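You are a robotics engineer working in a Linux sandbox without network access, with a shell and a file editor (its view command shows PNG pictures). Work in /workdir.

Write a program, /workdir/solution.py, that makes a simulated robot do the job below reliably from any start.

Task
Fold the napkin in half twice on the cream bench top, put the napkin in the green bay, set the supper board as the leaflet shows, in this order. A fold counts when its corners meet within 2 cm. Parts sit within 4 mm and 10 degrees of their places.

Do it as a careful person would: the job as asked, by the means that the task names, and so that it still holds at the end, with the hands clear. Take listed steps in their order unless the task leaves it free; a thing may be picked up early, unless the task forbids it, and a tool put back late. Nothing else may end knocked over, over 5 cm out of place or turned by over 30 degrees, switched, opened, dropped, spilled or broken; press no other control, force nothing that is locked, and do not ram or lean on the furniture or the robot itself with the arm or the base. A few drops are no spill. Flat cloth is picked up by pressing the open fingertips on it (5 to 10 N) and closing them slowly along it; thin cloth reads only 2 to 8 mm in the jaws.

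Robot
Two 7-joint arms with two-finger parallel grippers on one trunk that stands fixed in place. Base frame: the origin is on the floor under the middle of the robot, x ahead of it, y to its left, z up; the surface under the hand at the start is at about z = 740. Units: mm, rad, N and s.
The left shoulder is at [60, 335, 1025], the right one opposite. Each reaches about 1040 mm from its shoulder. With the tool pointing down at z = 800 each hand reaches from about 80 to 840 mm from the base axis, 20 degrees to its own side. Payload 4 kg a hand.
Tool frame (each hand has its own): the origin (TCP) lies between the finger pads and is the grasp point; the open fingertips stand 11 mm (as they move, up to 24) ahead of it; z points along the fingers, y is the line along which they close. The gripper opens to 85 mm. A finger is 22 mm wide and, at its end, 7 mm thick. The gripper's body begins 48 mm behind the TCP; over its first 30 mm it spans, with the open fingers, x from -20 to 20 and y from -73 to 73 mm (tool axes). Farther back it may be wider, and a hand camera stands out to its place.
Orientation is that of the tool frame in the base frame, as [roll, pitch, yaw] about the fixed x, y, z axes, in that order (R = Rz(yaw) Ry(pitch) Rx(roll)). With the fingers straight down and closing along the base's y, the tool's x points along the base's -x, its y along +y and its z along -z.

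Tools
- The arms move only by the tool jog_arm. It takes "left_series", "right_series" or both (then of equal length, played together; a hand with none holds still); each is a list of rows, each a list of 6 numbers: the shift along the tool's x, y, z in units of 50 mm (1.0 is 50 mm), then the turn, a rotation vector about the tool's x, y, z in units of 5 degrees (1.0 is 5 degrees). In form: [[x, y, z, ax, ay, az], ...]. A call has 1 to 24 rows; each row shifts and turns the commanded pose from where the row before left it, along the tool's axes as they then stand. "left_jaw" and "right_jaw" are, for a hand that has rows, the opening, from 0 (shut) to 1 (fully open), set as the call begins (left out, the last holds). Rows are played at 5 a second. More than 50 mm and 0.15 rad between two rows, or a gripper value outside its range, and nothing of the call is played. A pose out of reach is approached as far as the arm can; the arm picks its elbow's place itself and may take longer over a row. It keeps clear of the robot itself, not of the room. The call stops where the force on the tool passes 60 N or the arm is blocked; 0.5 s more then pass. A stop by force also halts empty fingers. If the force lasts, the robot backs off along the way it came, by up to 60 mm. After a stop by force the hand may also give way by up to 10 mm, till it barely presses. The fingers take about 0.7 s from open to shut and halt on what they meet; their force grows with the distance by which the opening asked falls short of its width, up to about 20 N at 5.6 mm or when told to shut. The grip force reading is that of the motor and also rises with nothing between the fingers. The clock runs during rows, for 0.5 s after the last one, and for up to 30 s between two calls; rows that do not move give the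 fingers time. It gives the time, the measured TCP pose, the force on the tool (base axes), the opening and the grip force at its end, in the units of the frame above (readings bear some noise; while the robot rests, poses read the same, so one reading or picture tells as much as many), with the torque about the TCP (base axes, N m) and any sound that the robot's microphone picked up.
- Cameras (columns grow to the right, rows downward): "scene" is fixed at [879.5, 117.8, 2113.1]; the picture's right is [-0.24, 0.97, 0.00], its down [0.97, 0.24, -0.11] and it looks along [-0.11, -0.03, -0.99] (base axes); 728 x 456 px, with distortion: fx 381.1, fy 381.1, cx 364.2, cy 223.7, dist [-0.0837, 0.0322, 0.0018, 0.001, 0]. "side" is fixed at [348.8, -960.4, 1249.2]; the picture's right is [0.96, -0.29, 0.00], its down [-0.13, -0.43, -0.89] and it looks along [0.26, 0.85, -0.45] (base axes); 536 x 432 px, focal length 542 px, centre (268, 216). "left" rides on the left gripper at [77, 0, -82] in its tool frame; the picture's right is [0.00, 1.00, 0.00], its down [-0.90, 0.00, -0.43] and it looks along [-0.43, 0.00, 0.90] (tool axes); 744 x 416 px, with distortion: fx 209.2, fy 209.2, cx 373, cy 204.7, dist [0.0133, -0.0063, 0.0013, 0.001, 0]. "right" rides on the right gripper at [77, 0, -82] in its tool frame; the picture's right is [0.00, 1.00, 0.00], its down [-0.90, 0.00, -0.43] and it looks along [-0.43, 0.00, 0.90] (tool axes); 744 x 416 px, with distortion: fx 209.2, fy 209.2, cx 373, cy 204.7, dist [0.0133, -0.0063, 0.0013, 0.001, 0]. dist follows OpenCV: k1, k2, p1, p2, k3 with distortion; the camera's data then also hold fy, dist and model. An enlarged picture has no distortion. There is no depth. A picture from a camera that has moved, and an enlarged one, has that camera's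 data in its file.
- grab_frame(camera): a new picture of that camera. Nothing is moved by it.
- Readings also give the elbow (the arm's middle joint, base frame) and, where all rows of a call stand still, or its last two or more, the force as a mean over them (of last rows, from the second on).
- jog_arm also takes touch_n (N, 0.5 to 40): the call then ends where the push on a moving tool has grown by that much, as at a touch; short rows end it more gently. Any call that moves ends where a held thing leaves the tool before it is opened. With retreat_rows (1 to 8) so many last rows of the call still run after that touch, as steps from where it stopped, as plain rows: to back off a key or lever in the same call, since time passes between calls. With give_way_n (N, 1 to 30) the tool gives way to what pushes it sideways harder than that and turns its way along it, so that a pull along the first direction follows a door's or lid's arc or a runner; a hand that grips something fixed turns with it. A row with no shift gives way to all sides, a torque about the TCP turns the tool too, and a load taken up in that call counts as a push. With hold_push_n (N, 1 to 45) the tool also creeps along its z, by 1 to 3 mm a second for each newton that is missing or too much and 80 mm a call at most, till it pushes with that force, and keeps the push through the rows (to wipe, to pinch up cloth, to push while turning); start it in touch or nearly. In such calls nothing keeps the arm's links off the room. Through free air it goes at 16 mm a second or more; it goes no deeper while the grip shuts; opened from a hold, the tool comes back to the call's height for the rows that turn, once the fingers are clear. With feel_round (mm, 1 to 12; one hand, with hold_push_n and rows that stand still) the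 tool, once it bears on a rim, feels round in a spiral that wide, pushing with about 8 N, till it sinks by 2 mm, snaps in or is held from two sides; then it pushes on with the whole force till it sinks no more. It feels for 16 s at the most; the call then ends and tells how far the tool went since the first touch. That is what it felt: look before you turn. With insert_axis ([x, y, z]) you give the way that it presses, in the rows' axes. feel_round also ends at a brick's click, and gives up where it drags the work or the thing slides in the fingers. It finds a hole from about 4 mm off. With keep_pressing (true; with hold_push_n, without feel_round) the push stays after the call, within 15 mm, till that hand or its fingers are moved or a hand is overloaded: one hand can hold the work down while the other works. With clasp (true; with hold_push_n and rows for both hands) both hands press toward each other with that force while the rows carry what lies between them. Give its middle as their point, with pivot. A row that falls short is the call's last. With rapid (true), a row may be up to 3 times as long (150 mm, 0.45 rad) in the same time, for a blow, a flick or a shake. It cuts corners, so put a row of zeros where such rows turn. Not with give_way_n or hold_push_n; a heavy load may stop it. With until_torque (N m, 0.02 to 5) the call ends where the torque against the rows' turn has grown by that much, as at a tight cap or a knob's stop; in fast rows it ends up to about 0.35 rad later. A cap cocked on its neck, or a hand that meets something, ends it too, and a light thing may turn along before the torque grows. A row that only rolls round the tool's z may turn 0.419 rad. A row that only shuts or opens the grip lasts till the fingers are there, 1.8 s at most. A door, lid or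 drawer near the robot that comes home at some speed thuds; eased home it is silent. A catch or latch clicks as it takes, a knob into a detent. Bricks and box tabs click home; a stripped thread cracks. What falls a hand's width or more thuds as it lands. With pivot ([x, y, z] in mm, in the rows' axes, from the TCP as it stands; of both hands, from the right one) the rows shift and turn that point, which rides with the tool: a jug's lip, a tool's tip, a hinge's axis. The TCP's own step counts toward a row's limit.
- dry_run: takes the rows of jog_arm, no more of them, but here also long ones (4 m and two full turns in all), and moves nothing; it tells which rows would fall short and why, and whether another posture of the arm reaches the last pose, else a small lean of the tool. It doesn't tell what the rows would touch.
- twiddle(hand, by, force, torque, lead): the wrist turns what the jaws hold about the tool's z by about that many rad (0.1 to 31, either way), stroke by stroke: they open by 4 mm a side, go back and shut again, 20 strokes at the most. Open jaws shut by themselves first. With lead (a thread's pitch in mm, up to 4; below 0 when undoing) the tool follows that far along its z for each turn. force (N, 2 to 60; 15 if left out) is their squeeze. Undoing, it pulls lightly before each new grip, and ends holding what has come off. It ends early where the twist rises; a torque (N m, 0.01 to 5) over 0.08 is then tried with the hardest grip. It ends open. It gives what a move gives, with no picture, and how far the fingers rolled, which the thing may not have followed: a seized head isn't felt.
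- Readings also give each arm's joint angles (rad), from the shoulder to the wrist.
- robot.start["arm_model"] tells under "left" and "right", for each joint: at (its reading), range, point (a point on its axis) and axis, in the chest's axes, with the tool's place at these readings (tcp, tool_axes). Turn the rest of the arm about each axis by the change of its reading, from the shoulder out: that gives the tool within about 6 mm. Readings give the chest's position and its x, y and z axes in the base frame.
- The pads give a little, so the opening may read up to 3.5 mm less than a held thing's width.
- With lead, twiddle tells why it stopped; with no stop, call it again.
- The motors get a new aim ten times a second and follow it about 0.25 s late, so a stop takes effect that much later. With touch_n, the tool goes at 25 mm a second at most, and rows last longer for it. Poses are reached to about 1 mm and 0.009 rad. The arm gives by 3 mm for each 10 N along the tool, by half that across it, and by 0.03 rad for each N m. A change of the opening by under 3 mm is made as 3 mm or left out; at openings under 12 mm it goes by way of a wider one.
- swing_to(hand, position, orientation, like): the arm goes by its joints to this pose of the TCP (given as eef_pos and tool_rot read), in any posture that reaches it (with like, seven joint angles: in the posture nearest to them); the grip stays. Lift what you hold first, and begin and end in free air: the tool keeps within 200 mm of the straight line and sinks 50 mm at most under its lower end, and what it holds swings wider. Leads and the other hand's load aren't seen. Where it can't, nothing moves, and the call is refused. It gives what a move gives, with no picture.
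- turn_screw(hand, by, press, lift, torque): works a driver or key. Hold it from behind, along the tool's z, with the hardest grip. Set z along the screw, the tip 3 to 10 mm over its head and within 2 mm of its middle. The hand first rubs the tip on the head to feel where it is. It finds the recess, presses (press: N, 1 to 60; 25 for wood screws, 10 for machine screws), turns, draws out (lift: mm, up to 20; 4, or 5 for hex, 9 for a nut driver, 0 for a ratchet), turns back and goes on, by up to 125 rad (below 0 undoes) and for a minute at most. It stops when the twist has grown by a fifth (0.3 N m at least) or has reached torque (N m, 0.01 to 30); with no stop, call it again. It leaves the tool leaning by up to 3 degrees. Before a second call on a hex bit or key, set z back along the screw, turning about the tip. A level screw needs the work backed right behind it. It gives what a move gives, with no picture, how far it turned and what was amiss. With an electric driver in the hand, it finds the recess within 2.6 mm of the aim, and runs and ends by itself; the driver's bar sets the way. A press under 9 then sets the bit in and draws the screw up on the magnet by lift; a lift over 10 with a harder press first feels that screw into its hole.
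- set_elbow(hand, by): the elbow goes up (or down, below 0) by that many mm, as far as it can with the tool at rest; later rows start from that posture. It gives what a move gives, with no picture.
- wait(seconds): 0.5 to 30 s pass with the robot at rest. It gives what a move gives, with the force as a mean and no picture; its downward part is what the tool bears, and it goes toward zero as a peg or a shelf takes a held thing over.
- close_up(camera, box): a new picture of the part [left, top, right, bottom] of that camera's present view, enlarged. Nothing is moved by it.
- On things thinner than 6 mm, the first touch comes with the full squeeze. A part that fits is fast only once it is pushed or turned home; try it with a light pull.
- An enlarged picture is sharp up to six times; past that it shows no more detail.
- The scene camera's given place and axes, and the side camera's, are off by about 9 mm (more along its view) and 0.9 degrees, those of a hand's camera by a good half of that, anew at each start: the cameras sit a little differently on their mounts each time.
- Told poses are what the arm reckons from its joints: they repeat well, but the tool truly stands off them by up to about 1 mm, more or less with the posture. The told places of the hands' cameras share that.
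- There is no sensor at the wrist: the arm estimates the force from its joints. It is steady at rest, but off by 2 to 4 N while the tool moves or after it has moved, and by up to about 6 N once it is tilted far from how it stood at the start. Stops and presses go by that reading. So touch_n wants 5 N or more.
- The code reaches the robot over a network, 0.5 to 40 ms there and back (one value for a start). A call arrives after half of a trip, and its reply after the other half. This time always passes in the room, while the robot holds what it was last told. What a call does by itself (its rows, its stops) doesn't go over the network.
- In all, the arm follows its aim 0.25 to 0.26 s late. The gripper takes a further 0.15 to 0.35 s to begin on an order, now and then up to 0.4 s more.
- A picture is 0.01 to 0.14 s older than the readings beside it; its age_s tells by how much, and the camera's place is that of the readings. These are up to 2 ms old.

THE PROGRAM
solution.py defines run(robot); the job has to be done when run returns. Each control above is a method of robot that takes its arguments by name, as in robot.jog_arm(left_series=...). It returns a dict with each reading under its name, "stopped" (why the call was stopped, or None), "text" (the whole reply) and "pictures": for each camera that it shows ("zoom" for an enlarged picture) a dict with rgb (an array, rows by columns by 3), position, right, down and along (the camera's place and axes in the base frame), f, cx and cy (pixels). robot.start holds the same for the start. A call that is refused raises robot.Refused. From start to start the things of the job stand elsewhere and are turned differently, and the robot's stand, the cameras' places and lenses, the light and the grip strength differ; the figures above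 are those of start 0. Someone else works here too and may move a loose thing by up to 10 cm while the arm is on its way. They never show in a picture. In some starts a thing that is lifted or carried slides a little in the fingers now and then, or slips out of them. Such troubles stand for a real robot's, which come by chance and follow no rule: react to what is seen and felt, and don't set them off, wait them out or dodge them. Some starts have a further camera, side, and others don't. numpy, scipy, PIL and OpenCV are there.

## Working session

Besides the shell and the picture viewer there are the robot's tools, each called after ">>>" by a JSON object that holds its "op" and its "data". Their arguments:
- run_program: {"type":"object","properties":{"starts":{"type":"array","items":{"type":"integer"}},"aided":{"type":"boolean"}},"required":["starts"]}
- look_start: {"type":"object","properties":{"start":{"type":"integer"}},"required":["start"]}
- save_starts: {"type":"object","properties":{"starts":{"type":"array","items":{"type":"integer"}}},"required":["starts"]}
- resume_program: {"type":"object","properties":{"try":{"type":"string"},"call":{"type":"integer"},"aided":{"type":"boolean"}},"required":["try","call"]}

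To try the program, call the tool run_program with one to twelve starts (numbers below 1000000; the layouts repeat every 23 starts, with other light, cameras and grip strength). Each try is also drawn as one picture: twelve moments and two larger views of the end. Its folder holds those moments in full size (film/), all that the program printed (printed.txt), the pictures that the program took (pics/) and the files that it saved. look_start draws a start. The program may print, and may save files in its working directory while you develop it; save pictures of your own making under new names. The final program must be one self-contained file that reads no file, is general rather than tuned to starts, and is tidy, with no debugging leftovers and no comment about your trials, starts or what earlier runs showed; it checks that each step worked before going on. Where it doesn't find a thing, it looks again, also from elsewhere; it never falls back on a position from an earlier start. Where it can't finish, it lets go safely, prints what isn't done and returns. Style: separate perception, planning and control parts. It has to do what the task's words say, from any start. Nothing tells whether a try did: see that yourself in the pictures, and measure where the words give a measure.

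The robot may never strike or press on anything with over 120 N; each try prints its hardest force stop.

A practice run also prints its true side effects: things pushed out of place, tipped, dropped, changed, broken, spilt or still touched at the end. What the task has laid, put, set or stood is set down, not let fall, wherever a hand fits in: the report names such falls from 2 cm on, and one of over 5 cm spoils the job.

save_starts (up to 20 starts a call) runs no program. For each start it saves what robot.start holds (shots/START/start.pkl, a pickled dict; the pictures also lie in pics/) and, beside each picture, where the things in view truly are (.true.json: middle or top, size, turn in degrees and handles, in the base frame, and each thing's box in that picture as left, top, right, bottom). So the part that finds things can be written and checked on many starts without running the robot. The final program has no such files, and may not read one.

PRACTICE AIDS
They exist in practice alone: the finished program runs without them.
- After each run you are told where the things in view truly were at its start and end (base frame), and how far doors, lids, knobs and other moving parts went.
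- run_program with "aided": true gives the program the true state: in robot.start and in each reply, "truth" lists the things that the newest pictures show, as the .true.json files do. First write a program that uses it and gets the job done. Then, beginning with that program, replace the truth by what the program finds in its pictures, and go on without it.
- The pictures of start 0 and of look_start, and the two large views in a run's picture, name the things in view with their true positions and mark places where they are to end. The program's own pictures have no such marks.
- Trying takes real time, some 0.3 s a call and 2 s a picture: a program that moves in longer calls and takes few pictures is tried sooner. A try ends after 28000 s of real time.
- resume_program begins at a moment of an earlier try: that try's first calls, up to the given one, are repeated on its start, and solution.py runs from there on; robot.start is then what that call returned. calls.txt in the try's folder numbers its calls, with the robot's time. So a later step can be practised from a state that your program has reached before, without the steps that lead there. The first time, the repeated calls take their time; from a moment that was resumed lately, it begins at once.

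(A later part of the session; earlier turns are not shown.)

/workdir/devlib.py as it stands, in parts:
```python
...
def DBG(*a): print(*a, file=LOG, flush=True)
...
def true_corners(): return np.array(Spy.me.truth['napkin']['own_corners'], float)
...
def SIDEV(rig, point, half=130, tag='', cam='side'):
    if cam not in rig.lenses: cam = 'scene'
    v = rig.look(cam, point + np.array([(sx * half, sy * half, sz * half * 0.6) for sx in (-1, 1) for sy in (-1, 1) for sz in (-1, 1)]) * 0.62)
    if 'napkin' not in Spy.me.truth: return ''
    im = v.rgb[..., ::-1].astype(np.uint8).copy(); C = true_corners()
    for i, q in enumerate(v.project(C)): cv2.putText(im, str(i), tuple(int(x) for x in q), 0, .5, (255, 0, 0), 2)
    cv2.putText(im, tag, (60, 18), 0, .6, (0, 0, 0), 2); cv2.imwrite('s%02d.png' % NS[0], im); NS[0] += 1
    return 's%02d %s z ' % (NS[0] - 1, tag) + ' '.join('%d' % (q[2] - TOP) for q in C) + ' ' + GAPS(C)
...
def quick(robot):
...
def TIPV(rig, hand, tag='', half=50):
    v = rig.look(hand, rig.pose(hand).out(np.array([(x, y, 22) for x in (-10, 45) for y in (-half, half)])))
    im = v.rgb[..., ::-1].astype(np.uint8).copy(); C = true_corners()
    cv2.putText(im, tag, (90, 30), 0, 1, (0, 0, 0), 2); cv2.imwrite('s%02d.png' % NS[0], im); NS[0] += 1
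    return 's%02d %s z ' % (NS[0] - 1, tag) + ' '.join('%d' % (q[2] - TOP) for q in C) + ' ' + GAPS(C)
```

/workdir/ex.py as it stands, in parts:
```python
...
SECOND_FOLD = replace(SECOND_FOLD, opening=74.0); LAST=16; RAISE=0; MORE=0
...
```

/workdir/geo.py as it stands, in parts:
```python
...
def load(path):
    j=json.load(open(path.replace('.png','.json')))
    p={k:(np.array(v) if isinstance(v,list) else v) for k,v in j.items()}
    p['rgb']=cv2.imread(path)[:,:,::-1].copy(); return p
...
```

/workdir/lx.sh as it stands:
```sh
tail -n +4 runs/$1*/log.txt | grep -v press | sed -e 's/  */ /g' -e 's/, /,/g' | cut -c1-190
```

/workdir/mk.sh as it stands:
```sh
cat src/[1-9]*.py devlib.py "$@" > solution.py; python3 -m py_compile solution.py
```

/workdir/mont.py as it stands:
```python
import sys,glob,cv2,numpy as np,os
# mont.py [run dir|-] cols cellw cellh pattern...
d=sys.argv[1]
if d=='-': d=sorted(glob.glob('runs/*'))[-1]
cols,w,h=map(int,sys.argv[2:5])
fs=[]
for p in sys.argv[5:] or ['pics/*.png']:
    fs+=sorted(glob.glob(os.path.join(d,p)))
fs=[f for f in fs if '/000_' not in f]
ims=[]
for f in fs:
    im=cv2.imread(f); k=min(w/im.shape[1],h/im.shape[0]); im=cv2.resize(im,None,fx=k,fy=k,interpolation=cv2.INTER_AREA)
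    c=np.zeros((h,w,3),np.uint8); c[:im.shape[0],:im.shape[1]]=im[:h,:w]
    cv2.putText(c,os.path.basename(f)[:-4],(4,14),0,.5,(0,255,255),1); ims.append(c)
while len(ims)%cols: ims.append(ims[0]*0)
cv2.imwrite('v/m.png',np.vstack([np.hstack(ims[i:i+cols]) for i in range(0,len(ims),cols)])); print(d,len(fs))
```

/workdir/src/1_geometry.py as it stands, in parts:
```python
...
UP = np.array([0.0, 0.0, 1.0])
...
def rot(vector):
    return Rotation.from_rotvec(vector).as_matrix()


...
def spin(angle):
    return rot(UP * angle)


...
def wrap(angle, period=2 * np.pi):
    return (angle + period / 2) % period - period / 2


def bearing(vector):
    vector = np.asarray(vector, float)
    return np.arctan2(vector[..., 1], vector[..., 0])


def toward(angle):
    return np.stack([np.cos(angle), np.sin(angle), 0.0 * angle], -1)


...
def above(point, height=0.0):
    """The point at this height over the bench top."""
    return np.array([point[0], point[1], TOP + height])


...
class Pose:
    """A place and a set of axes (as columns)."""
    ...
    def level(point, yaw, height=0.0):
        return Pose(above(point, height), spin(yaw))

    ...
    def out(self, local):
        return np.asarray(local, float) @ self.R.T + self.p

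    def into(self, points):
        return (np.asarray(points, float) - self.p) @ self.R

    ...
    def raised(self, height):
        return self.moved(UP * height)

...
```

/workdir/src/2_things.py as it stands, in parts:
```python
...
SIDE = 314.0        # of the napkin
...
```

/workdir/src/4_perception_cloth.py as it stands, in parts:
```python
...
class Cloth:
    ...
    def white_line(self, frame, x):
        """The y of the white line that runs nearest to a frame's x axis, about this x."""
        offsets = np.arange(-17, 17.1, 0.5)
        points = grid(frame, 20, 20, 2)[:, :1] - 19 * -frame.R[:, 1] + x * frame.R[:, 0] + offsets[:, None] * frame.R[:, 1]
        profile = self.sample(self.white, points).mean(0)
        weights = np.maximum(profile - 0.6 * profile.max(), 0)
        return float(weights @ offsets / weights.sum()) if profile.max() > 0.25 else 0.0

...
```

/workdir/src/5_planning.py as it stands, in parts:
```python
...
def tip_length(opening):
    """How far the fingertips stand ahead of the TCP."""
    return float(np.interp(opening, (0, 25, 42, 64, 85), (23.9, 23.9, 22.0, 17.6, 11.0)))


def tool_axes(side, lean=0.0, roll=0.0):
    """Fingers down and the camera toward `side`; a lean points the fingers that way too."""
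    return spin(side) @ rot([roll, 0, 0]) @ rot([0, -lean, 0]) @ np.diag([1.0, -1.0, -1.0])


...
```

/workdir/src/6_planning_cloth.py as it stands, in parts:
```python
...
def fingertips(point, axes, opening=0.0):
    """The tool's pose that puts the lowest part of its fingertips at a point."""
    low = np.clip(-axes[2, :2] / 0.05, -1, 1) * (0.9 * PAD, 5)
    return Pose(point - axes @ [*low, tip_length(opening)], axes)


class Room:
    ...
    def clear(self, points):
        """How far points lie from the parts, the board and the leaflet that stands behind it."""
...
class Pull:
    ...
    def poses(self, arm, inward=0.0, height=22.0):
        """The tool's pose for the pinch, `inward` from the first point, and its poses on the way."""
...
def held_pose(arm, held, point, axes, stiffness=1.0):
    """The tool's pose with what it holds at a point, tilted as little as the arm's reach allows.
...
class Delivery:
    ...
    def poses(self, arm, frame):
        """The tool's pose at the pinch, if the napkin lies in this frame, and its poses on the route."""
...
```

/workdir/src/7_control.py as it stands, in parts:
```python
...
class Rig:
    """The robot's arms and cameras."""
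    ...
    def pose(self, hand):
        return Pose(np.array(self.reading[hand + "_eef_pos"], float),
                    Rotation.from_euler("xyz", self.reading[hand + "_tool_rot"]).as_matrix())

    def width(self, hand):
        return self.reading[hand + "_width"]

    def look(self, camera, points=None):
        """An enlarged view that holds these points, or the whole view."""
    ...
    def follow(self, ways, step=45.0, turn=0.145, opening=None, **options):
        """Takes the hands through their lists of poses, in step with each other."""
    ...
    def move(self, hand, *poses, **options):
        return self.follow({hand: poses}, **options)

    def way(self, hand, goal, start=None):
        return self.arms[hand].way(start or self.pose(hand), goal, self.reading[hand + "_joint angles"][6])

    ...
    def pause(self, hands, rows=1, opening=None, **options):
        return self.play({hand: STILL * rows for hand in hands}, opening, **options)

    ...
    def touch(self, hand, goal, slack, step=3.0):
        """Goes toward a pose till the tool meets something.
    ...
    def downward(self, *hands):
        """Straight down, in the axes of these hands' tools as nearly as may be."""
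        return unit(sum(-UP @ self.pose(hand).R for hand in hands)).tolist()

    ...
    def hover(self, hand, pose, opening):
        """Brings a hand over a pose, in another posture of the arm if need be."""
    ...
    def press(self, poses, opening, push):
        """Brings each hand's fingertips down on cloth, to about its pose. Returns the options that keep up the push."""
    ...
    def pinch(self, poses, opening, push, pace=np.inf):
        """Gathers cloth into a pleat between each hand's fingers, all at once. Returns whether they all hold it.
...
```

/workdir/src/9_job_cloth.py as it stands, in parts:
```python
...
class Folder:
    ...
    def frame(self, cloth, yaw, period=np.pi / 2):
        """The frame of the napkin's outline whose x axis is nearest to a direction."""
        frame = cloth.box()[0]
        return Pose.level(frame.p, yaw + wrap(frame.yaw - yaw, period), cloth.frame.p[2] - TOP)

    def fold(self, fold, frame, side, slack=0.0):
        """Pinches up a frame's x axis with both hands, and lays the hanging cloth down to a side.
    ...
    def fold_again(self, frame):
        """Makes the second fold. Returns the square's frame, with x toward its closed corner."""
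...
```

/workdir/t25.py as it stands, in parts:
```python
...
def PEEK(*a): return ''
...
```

```bash
cd /workdir; sh lx.sh 069
```

```text
 stage [15.2,16.3] [10.5,10.6] [-27,-25,29,32]
 shut 397.3 [(3.7,19.8),(9.9,16.7)]
 wait 398.2 [(3.7,19.6),(9.7,16.5)]
 wait 399.1 [(3.7,19.2),(9.7,16.6)]
 wait 400.0 [(3.7,20.0),(9.7,16.6)]
 again 400.9 [(3.7,19.6),(9.7,16.1)]
 again 401.8 [(3.7,19.7),(9.7,16.3)]
 again 402.7 [(3.7,19.4),(9.7,16.3)]
 plain 403.6 [(3.7,20.0),(9.7,17.0)]
 plain 404.6 [(3.7,20.0),(9.7,16.0)]
 plain 405.5 [(3.7,20.1),(9.7,16.5)]
 3 408.1 [(3.9,2.6),(9.7,16.2)]
 0 413.8 [(3.9,2.9),(9.7,16.3)]
 0 414.7 [(3.9,2.8),(9.7,16.6)]
 12 416.4 [(12.0,0.1),(11.3,4.0)]
 0 422.2 [(3.7,3.8),(9.2,20.4)]
 0 423.1 [(3.7,4.0),(9.2,20.0)]
 0 424.0 [(3.7,3.7),(9.2,20.1)]
 shut [3.7,9.2] [2.0,2.3] [-30,-25,28,34]
 up [3.7,9.2] [4.4,-0.1] [-32,-26,28,33]
 before [[73,-129,-1],[67,-129,-4],[80,129,-2],[85,119,2]] -1 s00 z 4 1 3 7 10:7 32:12
 at [5,1] [3.2,9.2] [[5.0,1.0],[0.0,0.0]] s01 z 14 1 1 28 10:40 20:53 21:44 30:26 31:55 32:48 [[78,-5,9],[42,-15,-4],[40,29,-4],[78,17,23]]
 at [0,0] [3.2,9.2] [[28.0,5.0],[0.0,0.0]] s02 z 14 1 1 27 10:54 20:48 21:40 30:30 31:67 32:44 [[81,175,9],[31,159,-4],[41,197,-4],[76,201,22]]
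 at [1,1] [3.2,6.4] [[35.0,-0.0],[13.0,3.0]] s03 z 1 1 1 7 10:74 20:64 21:45 30:9 31:74 32:69 [[78,44,-4],[5,45,-4],[28,84,-4],[78,36,2]]
 after s04 z 1 1 1 6 10:74 20:63 21:45 30:8 31:74 32:67 [[78,43,-4],[4,44,-4],[28,82,-4],[78,37,1]]
o01 t453 n64 0.27 box 158 172 | -149,303,1 -212,265,1 -212,310,1 -146,298,6 10:74 20:63 21:45 30:8 31:74 32:67
```

```bash
cd /workdir
cat > e70.py <<'E'
def pinch2(self, poses, opening, push, pace=np.inf):
    hand = list(poses)[-1]; axis = poses[hand].R[:, 1]; C0 = true_corners()
    def W(tag): t = TIPV(self, hand, tag, 70); DBG('   ', tag, [self.width(h) for h in poses], [self.reading[h + '_grasp_force'] for h in poses], ((true_corners() - C0) @ axis).round().astype(int).tolist())
    for k, (a, b) in enumerate(GATHERS):
        hold = self.press(poses, a, push)
        for o in np.linspace(a, b, int(np.ceil((a - b) / PACE)) + 1)[1:]: self.pause(poses, 1, o, **hold)
        self.pause(poses, 2, **hold); W('g%d' % k)
        if k < len(GATHERS) - 1: self.follow({h: [poses[h].raised(60)] for h in poses}, step=20)
    self.pause(poses, 2, 0, **hold); self.pause(poses, 2, **hold); W('shut')
    self.follow({h: [self.pose(h).raised(8)] for h in poses}, step=6); W('up')
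    return True
Rig.pinch = pinch2
def laying_ways(fold, side):
    hang, back = (SIDE - fold.opening) / 2, 190 - SIDE / 4 + fold.opening / 2
    stages = ([(back, 40, 0), (back, hang + 25, 0)], [(back / 2, hang + 25, 0), (0, hang + 25, 0)],
              [(20, hang + 2, 0), (50, hang - 12, 0.1), (80, 0.7 * hang, 0.3), (110, 0.48 * hang, 0.5), (140, 30, 0.7), (165, 18, 0.7), (190, 14, 0.7)])
    return [[Pose(side * (run - back) + UP * level, rot(tilt * np.cross(UP, side))) for run, level, tilt in stage] for stage in stages]
def run(robot):
    rig, f = quick(robot); C = true_corners(); cloth = f.look(5, (420, 540))
    f.fold_again(f.frame(cloth, bearing(C.mean(0) - cloth.middle), np.pi / 2))
E
(cat e70.py; echo "GATHERS=[(70,30),(76,18)]; PACE=10; SECOND_FOLD = replace(SECOND_FOLD, opening=116.0)") > ex.py; sh mk.sh ex.py; sed -i 's/    return float(np.interp(opening, (0, 25, 42, 64, 85)/    return float(np.interp(opening, (0, 25, 42, 64, 85)/' src/5_planning.py
```

```text
(no output)
```

>>> {"op": "resume_program", "data": {"try": "056_start0", "call": 203, "aided": true}}

```text
start 0: the program ran to its end; ended at 440 s after 59 calls; force stops 0; side effects: none; picture: runs/070_start0/film.png
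truly, at the start (base frame, mm): napkin middle [689.0, 391.0, 754.0], its own corners [[719.0, 417.0, 740.0], [767.0, 352.0, 741.0], [667.0, 270.0, 744.0], [620.0, 516.0, 741.0]], 35% lying open; cream bench top top [840.0, 130.0, 740.0], turned -90.0 degrees; green bay top [730.0, 60.0, 752.0], turned -90.0 degrees; milk bottle middle [681.0, -400.0, 786.0], turned -165.0 degrees; candle holder middle [556.0, 103.0, 757.0], turned 154.0 degrees; clementine middle [570.0, 15.0, 760.0], turned -110.0 degrees; mince pie middle [563.0, -109.0, 751.0], turned -1.0 degrees; mince pie middle [565.0, -211.0, 751.0], turned -168.0 degrees; candle middle [641.0, -319.0, 766.0], turned 61.0 degrees; candle ring middle [579.0, 197.0, 744.0], turned -71.0 degrees; carrot middle [768.0, -303.0, 749.0], turned 20.0 degrees; candle rest middle [555.0, -290.0, 748.0], turned -90.0 degrees; supper board middle [730.0, -40.0, 753.0], turned -90.0 degrees
truly, at the end (base frame, mm): napkin middle [642.0, 363.0, 745.0], its own corners [[672.0, 463.0, 741.0], [652.0, 469.0, 741.0], [664.0, 467.0, 748.0], [676.0, 460.0, 749.0]], 26% lying open; cream bench top top [840.0, 130.0, 740.0], turned -90.0 degrees; green bay top [730.0, 60.0, 752.0], turned -90.0 degrees; milk bottle middle [681.0, -400.0, 786.0], turned -165.0 degrees; candle holder middle [556.0, 103.0, 757.0], turned 154.0 degrees; clementine middle [570.0, 15.0, 760.0], turned -110.0 degrees; mince pie middle [563.0, -109.0, 751.0], turned -1.0 degrees; mince pie middle [565.0, -211.0, 751.0], turned -168.0 degrees; candle middle [641.0, -319.0, 766.0], turned 61.0 degrees; candle ring middle [579.0, 197.0, 744.0], turned -71.0 degrees; carrot middle [768.0, -303.0, 749.0], turned 20.0 degrees
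```

```bash
cd /workdir; sh lx.sh 070; python3 mont.py runs 5 380 250 '070*/s*.png' '070*/o01.png' >/dev/null
```

```text
 g0 [29.7,30.4] [1.6,2.3] [-18,-18,18,20]
 STOP 22 row 3 (left hand): the held thing left the tool; the commanded pose is now the measu
 g1 [16.1,17.9] [2.1,2.7] [-49,-49,47,49]
 shut [3.9,11.3] [20.4,16.7] [-54,-53,49,53]
 up [3.7,11.3] [20.0,16.2] [-55,-54,49,55]
 before [[83,-105,-2],[80,-102,-4],[78,106,-3],[82,97,3]] -1 s04 z 3 1 2 8 10:5 32:12
 at [4,1] [3.2,10.8] [[2.0,1.0],[0.0,0.0]] s05 z 20 10 17 31 10:16 20:43 21:40 30:50 31:52 32:17 [[81,-26,15],[68,-23,5],[73,16,12],[79,23,26]]
 at [1,1] [3.2,10.8] [[26.0,3.0],[0.0,0.0]] s06 z 18 8 18 32 10:18 20:34 21:31 30:41 31:43 32:16 [[86,157,13],[72,162,3],[77,190,13],[80,196,27]]
 at [1,1] [3.2,10.8] [[35.0,-0.0],[22.0,2.0]] s07 z 1 1 7 9 10:21 20:11 21:13 30:9 31:25 32:13 [[78,78,-4],[64,93,-4],[73,86,2],[79,75,4]]
 after s08 z 1 1 8 9 10:21 20:11 21:14 30:9 31:27 32:14 [[78,78,-4],[64,94,-4],[73,86,3],[80,73,4]]
o01 t439 n59 0.24 box 150 153 | -168,333,1 -188,339,1 -176,337,8 -164,330,9 10:21 20:11 21:14 30:9 31:27 32:14
```

View /workdir/v/m.png

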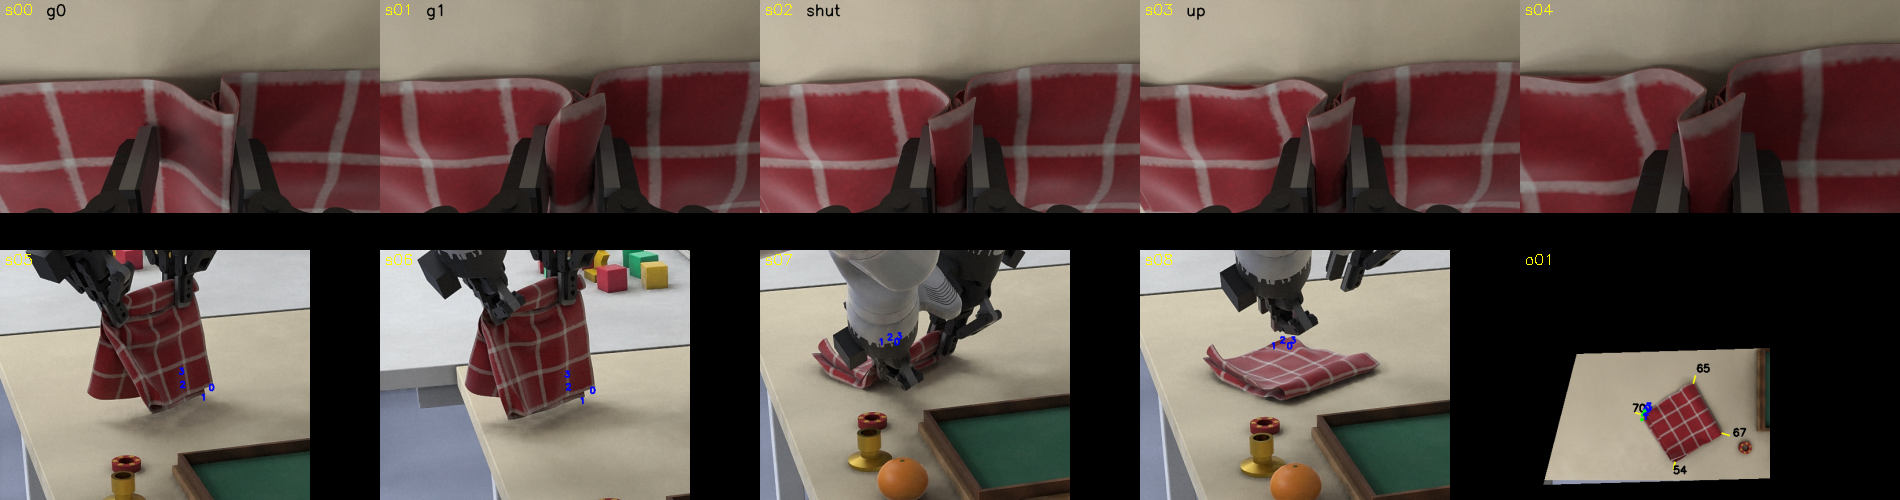

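```bash
cd /workdir
cat > e71.py <<'E'
def run(robot):
    rig, f = quick(robot); C = true_corners(); cloth = f.look(5, (420, 540))
    frame = f.frame(cloth, bearing(C.mean(0) - cloth.middle), np.pi / 2); fold = replace(SECOND_FOLD, opening=OPEN)
    hand, arm = f.hand, f.arm; side = SD
    line = [above(frame.out([x, cloth.white_line(frame, x), 0])) for x in (-50, 50)]; yaw = bearing(line[1] - line[0])
    spot = (line[0] + line[1]) / 2 + X * toward(yaw) + Y * toward(yaw + np.pi / 2); pinch = fingertips(spot, tool_axes(yaw, 0.0)); P = {hand: pinch}
    def W(): return rig.width(hand), rig.reading[hand + '_grasp_force'], frame.into(true_corners()).round().astype(int).tolist()
    DBG(frame.into(spot), W()); DBG('')
    hold = rig.press(P, OPEN, PUSH)
    for a in STEPS: rig.pause(P, 2, a, **hold)
    rig.pause(P, 2, **hold)
    rig.follow({hand: [pinch.raised(12)]}, step=10); DBG(TIPV(rig, hand, 'up', 80), W())
    for moves, step in zip(laying_ways(fold, side * toward(yaw + np.pi / 2)), (25, 20, 16)):
        rig.follow({hand: [held_pose(arm, pinch.into(spot), spot + m.p, m.R @ pinch.R, 4) for m in moves]}, step=step, turn=0.08); rig.pause([hand], 2)
        if step != 20: DBG(SIDEV(rig, above(frame.p + moves[-1].p, 70 if step > 16 else 20), 220), W())
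        if step == 25: PEEK(rig, hand, None)
    rig.pause([hand], 4, 18); clear = rig.pose(hand) @ Pose(np.array([0, 0, -45.0]), np.eye(3)); rig.move(hand, clear, clear.raised(50), step=14)
    DBG(SIDEV(rig, above(frame.p, 20), 220), W()); f.look(8, (340, 480))
E
(cat e71.py; echo "OPEN=66; PUSH=12; X=26; Y=0; SD=1; STEPS=(54,42,30,18,0)") > ex.py; sh mk.sh ex.py; sed -i 's/tail -n +4/tail -n +2/' lx.sh
```

```text
(no output)
```

>>> {"op": "resume_program", "data": {"try": "056_start0", "call": 203, "aided": true}}

```text
start 0: the program ran to its end; ended at 401 s after 36 calls; force stops 0; side effects: none; picture: runs/071_start0/film.png
truly, at the start (base frame, mm): napkin middle [689.0, 391.0, 754.0], its own corners [[719.0, 417.0, 740.0], [767.0, 352.0, 741.0], [667.0, 270.0, 744.0], [620.0, 516.0, 741.0]], 35% lying open; cream bench top top [840.0, 130.0, 740.0], turned -90.0 degrees; green bay top [730.0, 60.0, 752.0], turned -90.0 degrees; milk bottle middle [681.0, -400.0, 786.0], turned -165.0 degrees; candle holder middle [556.0, 103.0, 757.0], turned 154.0 degrees; clementine middle [570.0, 15.0, 760.0], turned -110.0 degrees; mince pie middle [563.0, -109.0, 751.0], turned -1.0 degrees; mince pie middle [565.0, -211.0, 751.0], turned -168.0 degrees; candle middle [641.0, -319.0, 766.0], turned 61.0 degrees; candle ring middle [579.0, 197.0, 744.0], turned -71.0 degrees; carrot middle [768.0, -303.0, 749.0], turned 20.0 degrees; candle rest middle [555.0, -290.0, 748.0], turned -90.0 degrees; supper board middle [730.0, -40.0, 753.0], turned -90.0 degrees
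truly, at the end (base frame, mm): napkin middle [637.0, 382.0, 747.0], its own corners [[741.0, 350.0, 745.0], [736.0, 347.0, 742.0], [735.0, 357.0, 744.0], [717.0, 373.0, 740.0]], 25% lying open; cream bench top top [840.0, 130.0, 740.0], turned -90.0 degrees; green bay top [730.0, 60.0, 752.0], turned -90.0 degrees; milk bottle middle [681.0, -400.0, 786.0], turned -165.0 degrees; candle holder middle [556.0, 103.0, 757.0], turned 154.0 degrees; clementine middle [570.0, 15.0, 760.0], turned -110.0 degrees; mince pie middle [563.0, -109.0, 751.0], turned -1.0 degrees; mince pie middle [565.0, -211.0, 751.0], turned -168.0 degrees; candle middle [641.0, -319.0, 766.0], turned 61.0 degrees; candle ring middle [579.0, 197.0, 744.0], turned -71.0 degrees; carrot middle [768.0, -303.0, 749.0], turned 20.0 degrees
```

```bash
cd /workdir; sh lx.sh 071; python3 mont.py runs 3 500 290 '071*/s*.png' '071*/o01.png' >/dev/null
```

```text
[26. -0.7 -5. ] (81.2,0.1,[[72,-160,-1],[70,-156,-4],[73,156,-2],[80,151,3]])

s00 up z 4 1 2 9 10:4 32:19 (2.8,20.1,[[85,-124,-1],[82,-123,-4],[74,126,-3],[78,109,4]])
s01 z 17 16 19 26 10:11 20:24 21:15 30:46 31:36 32:24 (2.8,20.1,[[69,-9,12],[63,1,11],[67,15,14],[56,35,21]])
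s03 z 5 2 4 0 10:7 20:9 21:10 30:34 31:32 32:24 (2.8,19.6,[[76,-54,0],[69,-54,-3],[74,-45,-1],[68,-22,-5]])
s04 z 5 2 4 0 10:7 20:9 21:10 30:34 31:32 32:24 (17.7,0.1,[[76,-54,0],[70,-54,-3],[74,-45,-1],[68,-22,-5]])
o01 t401 n36 0.23 box 146 153 | -99,220,5 -104,217,2 -105,227,4 -123,243,0 10:7 20:9 21:10 30:34 31:32 32:24
```

View /workdir/v/m.png

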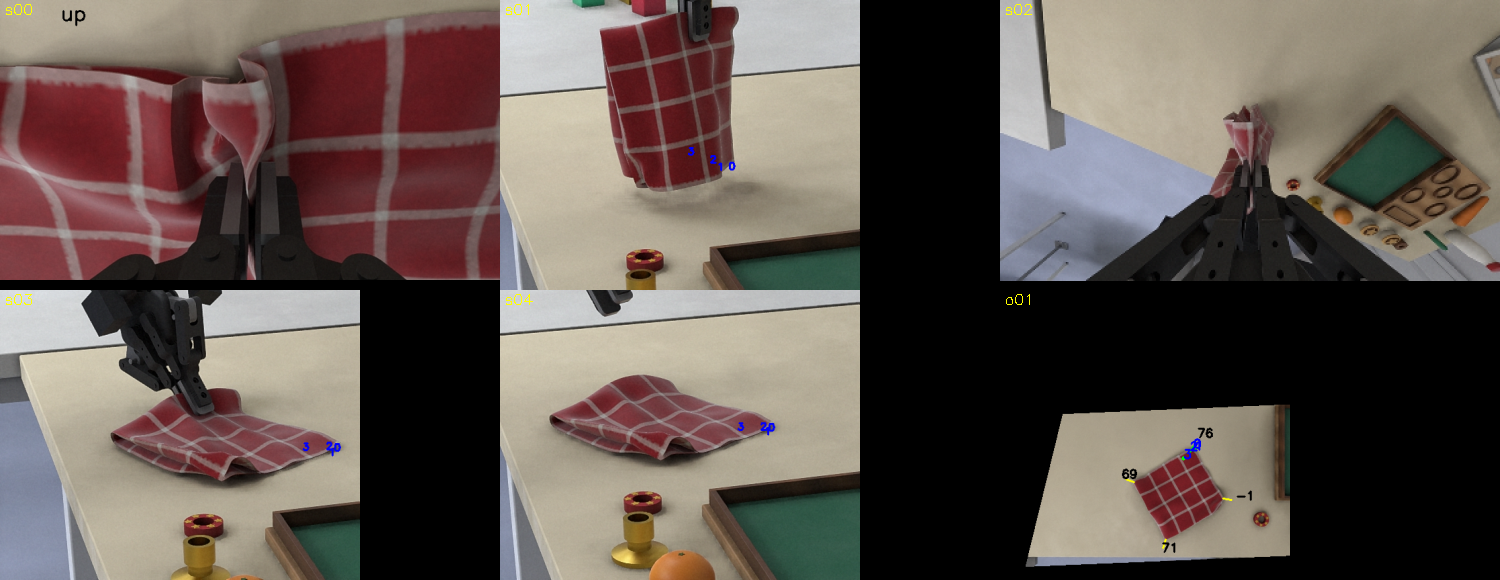

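```bash
cd /workdir
python3 - <<'E'
s=open('e71.py').read()
a=s.index("    for moves, step in zip"); b=s.index("    rig.pause([hand], 4, 18)")
s=s[:a]+'''    bench = f.place.bench; hang = (SIDE - OPEN) / 2; held = pinch.into(spot); ahead = bench.R[:, 0]
    turn = wrap(bench.yaw + SD * np.pi / 2 - yaw); y = 330
    def at(x, level, tilt, share=1): return held_pose(arm, held, bench.out([x, y, level]), rot(tilt * np.cross(UP, ahead)) @ spin(turn * share) @ pinch.R, 4)
    rig.move(hand, pinch.raised(40), pinch.raised(hang + 35), step=25)
    rig.move(hand, *rig.way(hand, at(-400, hang + 35, 0)), step=25, turn=0.12)
    rig.move(hand, at(-400, 22, TILT), step=20, turn=0.1); rig.pause([hand], 2)
    frame = Pose.level(bench.out([-240, y, 0]), yaw + turn)
    DBG(SIDEV(rig, bench.out([-380, y, -30]), 220), W())
    rig.move(hand, at(-270, 18, TILT), step=16); DBG(SIDEV(rig, bench.out([-330, y, 0]), 220), W())
    rig.move(hand, at(-190, 14, TILT), step=16); DBG(SIDEV(rig, bench.out([-260, y, 0]), 220), W()); f.middle = frame.p
'''+s[b:]
open('e72.py','w').write(s)
E
(cat e72.py; echo "OPEN=66; PUSH=12; X=20; Y=0; SD=-1; TILT=0.7; STEPS=(54,42,30,18,0)") > ex.py; sh mk.sh ex.py
python3 -c "
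import pickle;s=pickle.load(open('shots/0/start.pkl','rb'));m=s['arm_model']['left'];print(m['range'],m['point'])"
```

```text
[[-3.05433, 3.05433], [-2.19911, 2.19911], [-3.05433, 3.05433], [0.03491, 2.53073], [-3.05433, 3.05433], [-2.04204, 2.04204], [-3.05433, 3.05433]] [[60.0, 330.0, -128.4], [59.6, 335.4, 0.0], [130.4, 347.7, 197.8], [200.1, 347.6, 396.4], [388.9, 276.6, 343.8], [485.8, 243.5, 316.6], [485.6, 243.3, 149.1]]
```

>>> {"op": "resume_program", "data": {"try": "056_start0", "call": 203, "aided": true}}

```text
start 0: the program ran to its end; ended at 407 s after 37 calls; force stops 0; side effects: none; picture: runs/072_start0/film.png
truly, at the start (base frame, mm): napkin middle [689.0, 391.0, 754.0], its own corners [[719.0, 417.0, 740.0], [767.0, 352.0, 741.0], [667.0, 270.0, 744.0], [620.0, 516.0, 741.0]], 35% lying open; cream bench top top [840.0, 130.0, 740.0], turned -90.0 degrees; green bay top [730.0, 60.0, 752.0], turned -90.0 degrees; milk bottle middle [681.0, -400.0, 786.0], turned -165.0 degrees; candle holder middle [556.0, 103.0, 757.0], turned 154.0 degrees; clementine middle [570.0, 15.0, 760.0], turned -110.0 degrees; mince pie middle [563.0, -109.0, 751.0], turned -1.0 degrees; mince pie middle [565.0, -211.0, 751.0], turned -168.0 degrees; candle middle [641.0, -319.0, 766.0], turned 61.0 degrees; candle ring middle [579.0, 197.0, 744.0], turned -71.0 degrees; carrot middle [768.0, -303.0, 749.0], turned 20.0 degrees; candle rest middle [555.0, -290.0, 748.0], turned -90.0 degrees; supper board middle [730.0, -40.0, 753.0], turned -90.0 degrees
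truly, at the end (base frame, mm): napkin middle [597.0, 477.0, 743.0], its own corners [[531.0, 397.0, 748.0], [529.0, 403.0, 745.0], [512.0, 407.0, 743.0], [522.0, 405.0, 741.0]], 27% lying open; cream bench top top [840.0, 130.0, 740.0], turned -90.0 degrees; green bay top [730.0, 60.0, 752.0], turned -90.0 degrees; milk bottle middle [681.0, -400.0, 786.0], turned -165.0 degrees; candle holder middle [556.0, 103.0, 757.0], turned 154.0 degrees; clementine middle [570.0, 15.0, 760.0], turned -110.0 degrees; mince pie middle [563.0, -109.0, 751.0], turned -1.0 degrees; mince pie middle [565.0, -211.0, 751.0], turned -168.0 degrees; candle middle [641.0, -319.0, 766.0], turned 61.0 degrees; candle ring middle [579.0, 197.0, 744.0], turned -71.0 degrees; carrot middle [768.0, -303.0, 749.0], turned 20.0 degrees
```

```bash
cd /workdir; sh lx.sh 072; python3 mont.py runs 3 500 290 '072*/s*.png' '072*/o01.png' >/dev/null
```

```text
[20. -0.5 -5. ] (81.2,0.1,[[72,-160,-1],[70,-156,-4],[73,156,-2],[80,151,3]])

s00 up z 4 1 3 7 10:4 32:14 (2.8,2.6,[[85,-122,-1],[83,-121,-4],[78,136,-2],[86,125,2]])
s01 z -104 -105 -123 -117 10:6 20:19 21:20 30:32 31:29 32:27 (2.8,2.7,[[50,-180,-104],[52,-174,-105],[46,-179,-123],[33,-156,-117]])
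s02 z -29 -33 -53 -45 10:7 20:27 21:21 30:29 31:23 32:16 (2.8,3.2,[[63,-135,-29],[58,-132,-33],[55,-127,-53],[54,-113,-45]])
s03 z 8 5 2 1 10:7 20:22 21:18 30:14 31:8 32:10 (2.8,2.8,[[63,-69,8],[57,-71,5],[53,-88,2],[55,-78,1]])
s04 z 8 5 3 1 10:7 20:22 21:18 30:14 31:8 32:10 (17.9,0.1,[[63,-69,8],[57,-71,5],[53,-88,3],[55,-78,1]])
o01 t407 n37 0.24 box 149 160 | -309,267,8 -311,273,5 -328,277,3 -318,275,1 10:7 20:22 21:18 30:14 31:8 32:10
```

View /workdir/v/m.png

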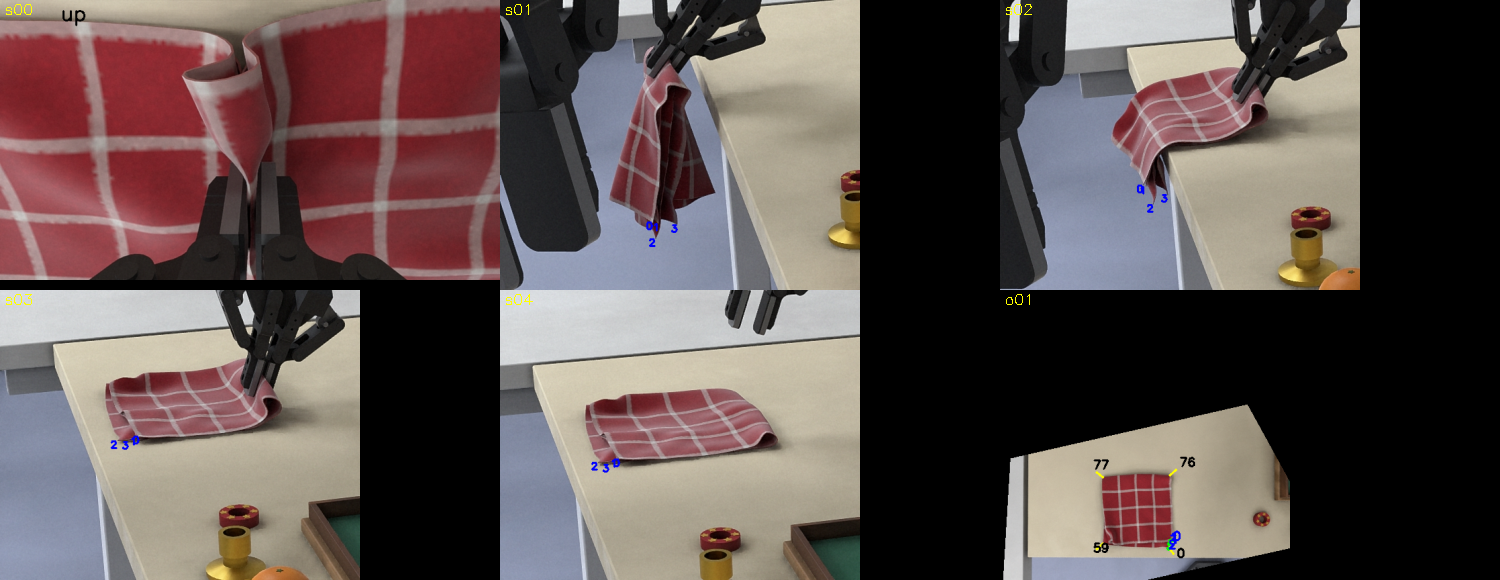

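```bash
cd /workdir
cat > e73.py <<'E'
def run(robot):
    rig, f = quick(robot); C = true_corners(); cloth = f.look(5, (420, 540))
    frame = f.frame(cloth, bearing(C.mean(0) - cloth.middle), np.pi / 2); hand = f.hand
    for k, (opening, push, roll, extra) in enumerate(TRIALS):
        pinch = Pose(fingertips(above(frame.out([20, 0, 0])), tool_axes(frame.yaw)).p, tool_axes(frame.yaw, 0, np.radians(roll))); P = {hand: pinch}
        def T(): r = rig.reading; return 'F', (np.array(r[hand + '_ft_force']) @ frame.R).round(1).tolist(), 'T', (np.array(r[hand + '_wrist_torque']) @ frame.R).round(2).tolist(), 'roll %.2f' % np.degrees(rig.pose(hand).R[2, 1]), 'y %.1f' % frame.into(rig.pose(hand).p)[1]
        rig.hover(hand, pinch, opening); rig.move(hand, pinch.raised(20), step=20); rig.pause([hand], 3); DBG(k, opening, push, roll, extra, *T())
        rig.touch(hand, pinch.raised(-10), 20); hold = dict(hold_push_n=push, insert_axis=rig.downward(hand), **extra)
        rig.pause(P, 4, **hold); rig.pause(P, 3, **hold); DBG('    ', *T())
        rig.look(hand); C0 = frame.into(true_corners())
        for a in (10, 20): rig.pause(P, 2, opening - a, **hold)
        rig.look(hand); DBG('    ', *T(), rig.width(hand), (frame.into(true_corners()) - C0)[:, 1].round().astype(int).tolist())
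        for a in (10, 0): rig.pause(P, 2, opening - a, **hold)
        rig.move(hand, pinch.raised(60), step=20)
TRIALS = [(66, 12, 0, {}), (66, 12, 1.5, {}), (66, 12, -1.5, {}), (66, 12, 1.5, dict(give_way_n=2)), (66, 12, 0.5, {}), (66, 12, -0.5, {})]
E
sh mk.sh e73.py
```

```text
(no output)
```

>>> {"op": "resume_program", "data": {"try": "056_start0", "call": 203, "aided": true}}

```text
start 0: the program ran to its end; ended at 469 s after 86 calls; force stops 0; side effects: none; picture: runs/073_start0/film.png
truly, at the start (base frame, mm): napkin middle [689.0, 391.0, 754.0], its own corners [[719.0, 417.0, 740.0], [767.0, 352.0, 741.0], [667.0, 270.0, 744.0], [620.0, 516.0, 741.0]], 35% lying open; cream bench top top [840.0, 130.0, 740.0], turned -90.0 degrees; green bay top [730.0, 60.0, 752.0], turned -90.0 degrees; milk bottle middle [681.0, -400.0, 786.0], turned -165.0 degrees; candle holder middle [556.0, 103.0, 757.0], turned 154.0 degrees; clementine middle [570.0, 15.0, 760.0], turned -110.0 degrees; mince pie middle [563.0, -109.0, 751.0], turned -1.0 degrees; mince pie middle [565.0, -211.0, 751.0], turned -168.0 degrees; candle middle [641.0, -319.0, 766.0], turned 61.0 degrees; candle ring middle [579.0, 197.0, 744.0], turned -71.0 degrees; carrot middle [768.0, -303.0, 749.0], turned 20.0 degrees; candle rest middle [555.0, -290.0, 748.0], turned -90.0 degrees; supper board middle [730.0, -40.0, 753.0], turned -90.0 degrees
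truly, at the end (base frame, mm): napkin middle [662.0, 354.0, 744.0], its own corners [[804.0, 275.0, 744.0], [800.0, 277.0, 741.0], [645.0, 516.0, 743.0], [653.0, 515.0, 748.0]], 46% lying open; cream bench top top [840.0, 130.0, 740.0], turned -90.0 degrees; green bay top [730.0, 60.0, 752.0], turned -90.0 degrees; milk bottle middle [681.0, -400.0, 786.0], turned -165.0 degrees; candle holder middle [556.0, 103.0, 757.0], turned 154.0 degrees; clementine middle [570.0, 15.0, 760.0], turned -110.0 degrees; mince pie middle [563.0, -109.0, 751.0], turned -1.0 degrees; mince pie middle [565.0, -211.0, 751.0], turned -168.0 degrees; candle middle [641.0, -319.0, 766.0], turned 61.0 degrees; candle ring middle [579.0, 197.0, 744.0], turned -71.0 degrees; carrot middle [768.0, -303.0, 749.0], turned 20.0 degrees; supper board middle [730.0, -40.0, 753.0], turned -90.0 degrees
```

```bash
cd /workdir; sh lx.sh 073 | grep -v STOP
```

```text
0 66 12 0 {} F [-2.2,0.0,-0.6] T [-0.09,-0.3,0.1] roll 0.09 y 0.3
 F [-4.8,1.7,12.8] T [-0.26,-0.28,0.15] roll -0.09 y -1.1
 F [-0.6,0.9,13.5] T [-0.37,-0.13,0.0] roll 0.26 y -1.2 48.1 [13,13,-15,-15]
1 66 12 1.5 {} F [-2.3,1.4,-0.3] T [-0.46,-0.52,0.08] roll -1.64 y 0.5
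 F [-3.4,0.3,12.6] T [-0.46,-0.2,0.0] roll -0.89 y -2.1
 F [-1.5,0.1,11.5] T [-0.2,-0.25,-0.01] roll -1.58 y -1.1 47.1 [15,15,-8,-10]
2 66 12 -1.5 {} F [-2.0,0.7,1.0] T [-0.31,-0.38,0.14] roll 1.52 y 0.0
 F [-2.3,2.4,11.5] T [-0.23,-0.09,0.2] roll 1.70 y 0.7
 F [-0.0,0.5,12.6] T [-0.59,0.01,0.15] roll 2.21 y -2.3 48.3 [6,7,-15,-15]
3 66 12 1.5 {'give_way_n': 2} F [-0.1,0.1,-0.2] T [-0.13,-0.0,0.11] roll -1.70 y 0.3
 F [0.1,2.0,10.5] T [-0.23,0.11,0.1] roll -0.84 y -1.3
 F [-0.3,1.5,13.3] T [-0.39,-0.05,0.22] roll -0.09 y -2.9 45.5 [6,7,-13,-13]
4 66 12 0.5 {} F [-1.5,1.6,-0.1] T [-0.53,-0.18,-0.07] roll -0.72 y -0.6
 F [-2.8,2.0,12.1] T [-0.29,0.11,0.11] roll -0.21 y -1.6
 F [0.3,1.5,12.0] T [-0.32,-0.11,-0.15] roll 0.03 y -1.7 44.4 [7,8,-9,-10]
5 66 12 -0.5 {} F [-1.8,1.4,0.2] T [-0.28,-0.21,0.19] roll 0.49 y 0.8
 F [-3.9,2.2,12.4] T [0.0,-0.2,0.17] roll 0.38 y -0.1
 F [-1.9,3.3,12.9] T [-0.05,-0.16,-0.06] roll 0.32 y 0.7 47.1 [8,9,-7,-7]
```

```bash
cd /workdir
cat om.py | head -20; for s in 3; do grep -v -e press -e pinch -e drawn runs/051_start$s/log.txt | sed -e 's/  */ /g' -e 's/, /,/g' | cut -c1-130 | head -48; done; python3 om.py '051_start3' 235
```

```text
import sys,glob,cv2,numpy as np,os
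# om.py runprefix [cell]  -> montage of o*.png, one try after another
ds=sorted(glob.glob(f'runs/{sys.argv[1]}*')); w=int(sys.argv[2]) if len(sys.argv)>2 else 250
pat=sys.argv[3] if len(sys.argv)>3 else 'o*.png'
cols=1500//w; ims=[]
for d in ds:
    for f in sorted(glob.glob(d+'/'+pat)):
        im=cv2.resize(cv2.imread(f),(w,w),interpolation=cv2.INTER_AREA); cv2.putText(im,d.split('start')[1]+' '+os.path.basename(f)[:-4],(3,14),0,.5,(0,0,0),2); ims.append(im)
while len(ims)%cols: ims.append(ims[0]*0)
cv2.imwrite('v/m.png',np.vstack([np.hstack(ims[i:i+cols]) for i in range(0,len(ims),cols)]))
CURE 0 CLOSED 0
o00 t61 n38 0.36 box 187 193 | -182,295,1 -115,254,1 -179,170,1 -331,320,1 10:79
 corners ---T [180. 116. 137. 92.] [133. 144. 96. 50.]
 strains []
 draw {'left': [[-304,298],[-196,414],[-27,468],[146,428]]}
o01 t90 n53 0.57 box 260 279 | -91,340,1 -189,295,1 -103,506,1 184,434,1 
 corners T-TT [ 86. 132. 63. 95.] [ 38. 204. 15. 15.]
 strains [11.85,0.19]
 lay [-172.5 290.5] 172 run 330 0.1
 draw {'right': [[-158,315],[-92,248],[-100,162],[-320,191]],'left': [[-81,515],[-32,462],[-70,395],[-289,424]]}
o02 t152 n82 0.81 box 271 289 | -59,131,1 -359,190,6 -305,423,1 -26,406,1 
 corners TTTT [86. 91. 87. 71.] [29. 15. 21. 27.]
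 berth [-191.4 297.8] 81 shift 0 turn 0 [10. -0.] -0.3
 slide 3
o03 t168 n91 0.81 box 269 294 | -72,145,1 -370,211,3 -318,453,1 -35,394,1 
 corners TTT- [90. 93. 87. 75.] [17. 9. 34. 28.]
 berth [-197.1 323.3] 78 shift 0 turn 0 [11.5 -0. ] -0.01
 slide 2
o04 t185 n100 0.86 box 276 301 | -47,166,1 -349,214,6 -309,451,1 -7,423,1 
 corners TT-T [87. 93. 87. 80.] [14. 8. 22. 34.]
 berth [-180.1 338.2] 82 shift 0 turn 0 [18.6 -0. ] -0.25
 slide 3
o05 t200 n109 0.84 box 272 299 | -68,183,1 -368,251,5 -314,499,1 -19,427,1 
 corners TTTT [89. 91. 92. 73.] [19. 16. 29. 20.]
 berth [-188.9 357.5] 78 shift 0 turn 0 [17.2 -0. ] -0.25
 slide 2
o06 t217 n118 0.86 box 273 304 | -42,204,1 -345,257,7 -307,497,1 0,458,1 
 corners TTTT [89. 92. 88. 82.] [24. 16. 14. 23.]
 berth [-175.6 368.5] 81 shift 0 turn 0 [22.9 -0. ] -0.23
 slide 0
o07 t233 n127 0.89 box 280 305 | -46,198,1 -357,233,3 -320,488,1 -14,453,1 
 corners TTTT [86. 91. 89. 85.] [14. 16. 15. 19.]
 berth [-185.1 358.3] 83 shift 0 turn 0 [21.5 -0. ] -0.24
 slide 1
o08 t249 n136 0.88 box 278 304 | -43,179,1 -352,229,4 -311,478,1 -7,436,1 
 corners TTTT [85. 91. 89. 87.] [19. 14. 15. 19.]
 berth [-179.4 345.5] 81 shift 0 turn 0 [18.6 -0. ] -0.25
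 slide 0
o09 t266 n145 0.89 box 281 305 | -48,174,1 -360,210,4 -324,466,1 -17,431,1 
 corners TTTT [87. 90. 89. 86.] [15. 16. 14. 19.]
 berth [-188.4 336. ] 83 shift 0 turn 0 [17.2 -0. ] -0.26
 slide 1
o10 t283 n154 0.88 box 278 305 | -47,157,1 -356,206,5 -315,456,1 -10,415,1 
 corners TTTT [85. 90. 91. 87.] [19. 15. 15. 20.]
 berth [-182.8 324.4] 81 shift 0 turn 0 [15.8 -0. ] -0.27
 strains [0.16,10.25]
 lay [-172.5 290.5] 172 run 330 0.1
 draw {'right': [[-69,188],[-20,143],[-100,162],[-320,191]],'left': [[-330,231],[-201,320],[-70,395],[-289,424]]}
```

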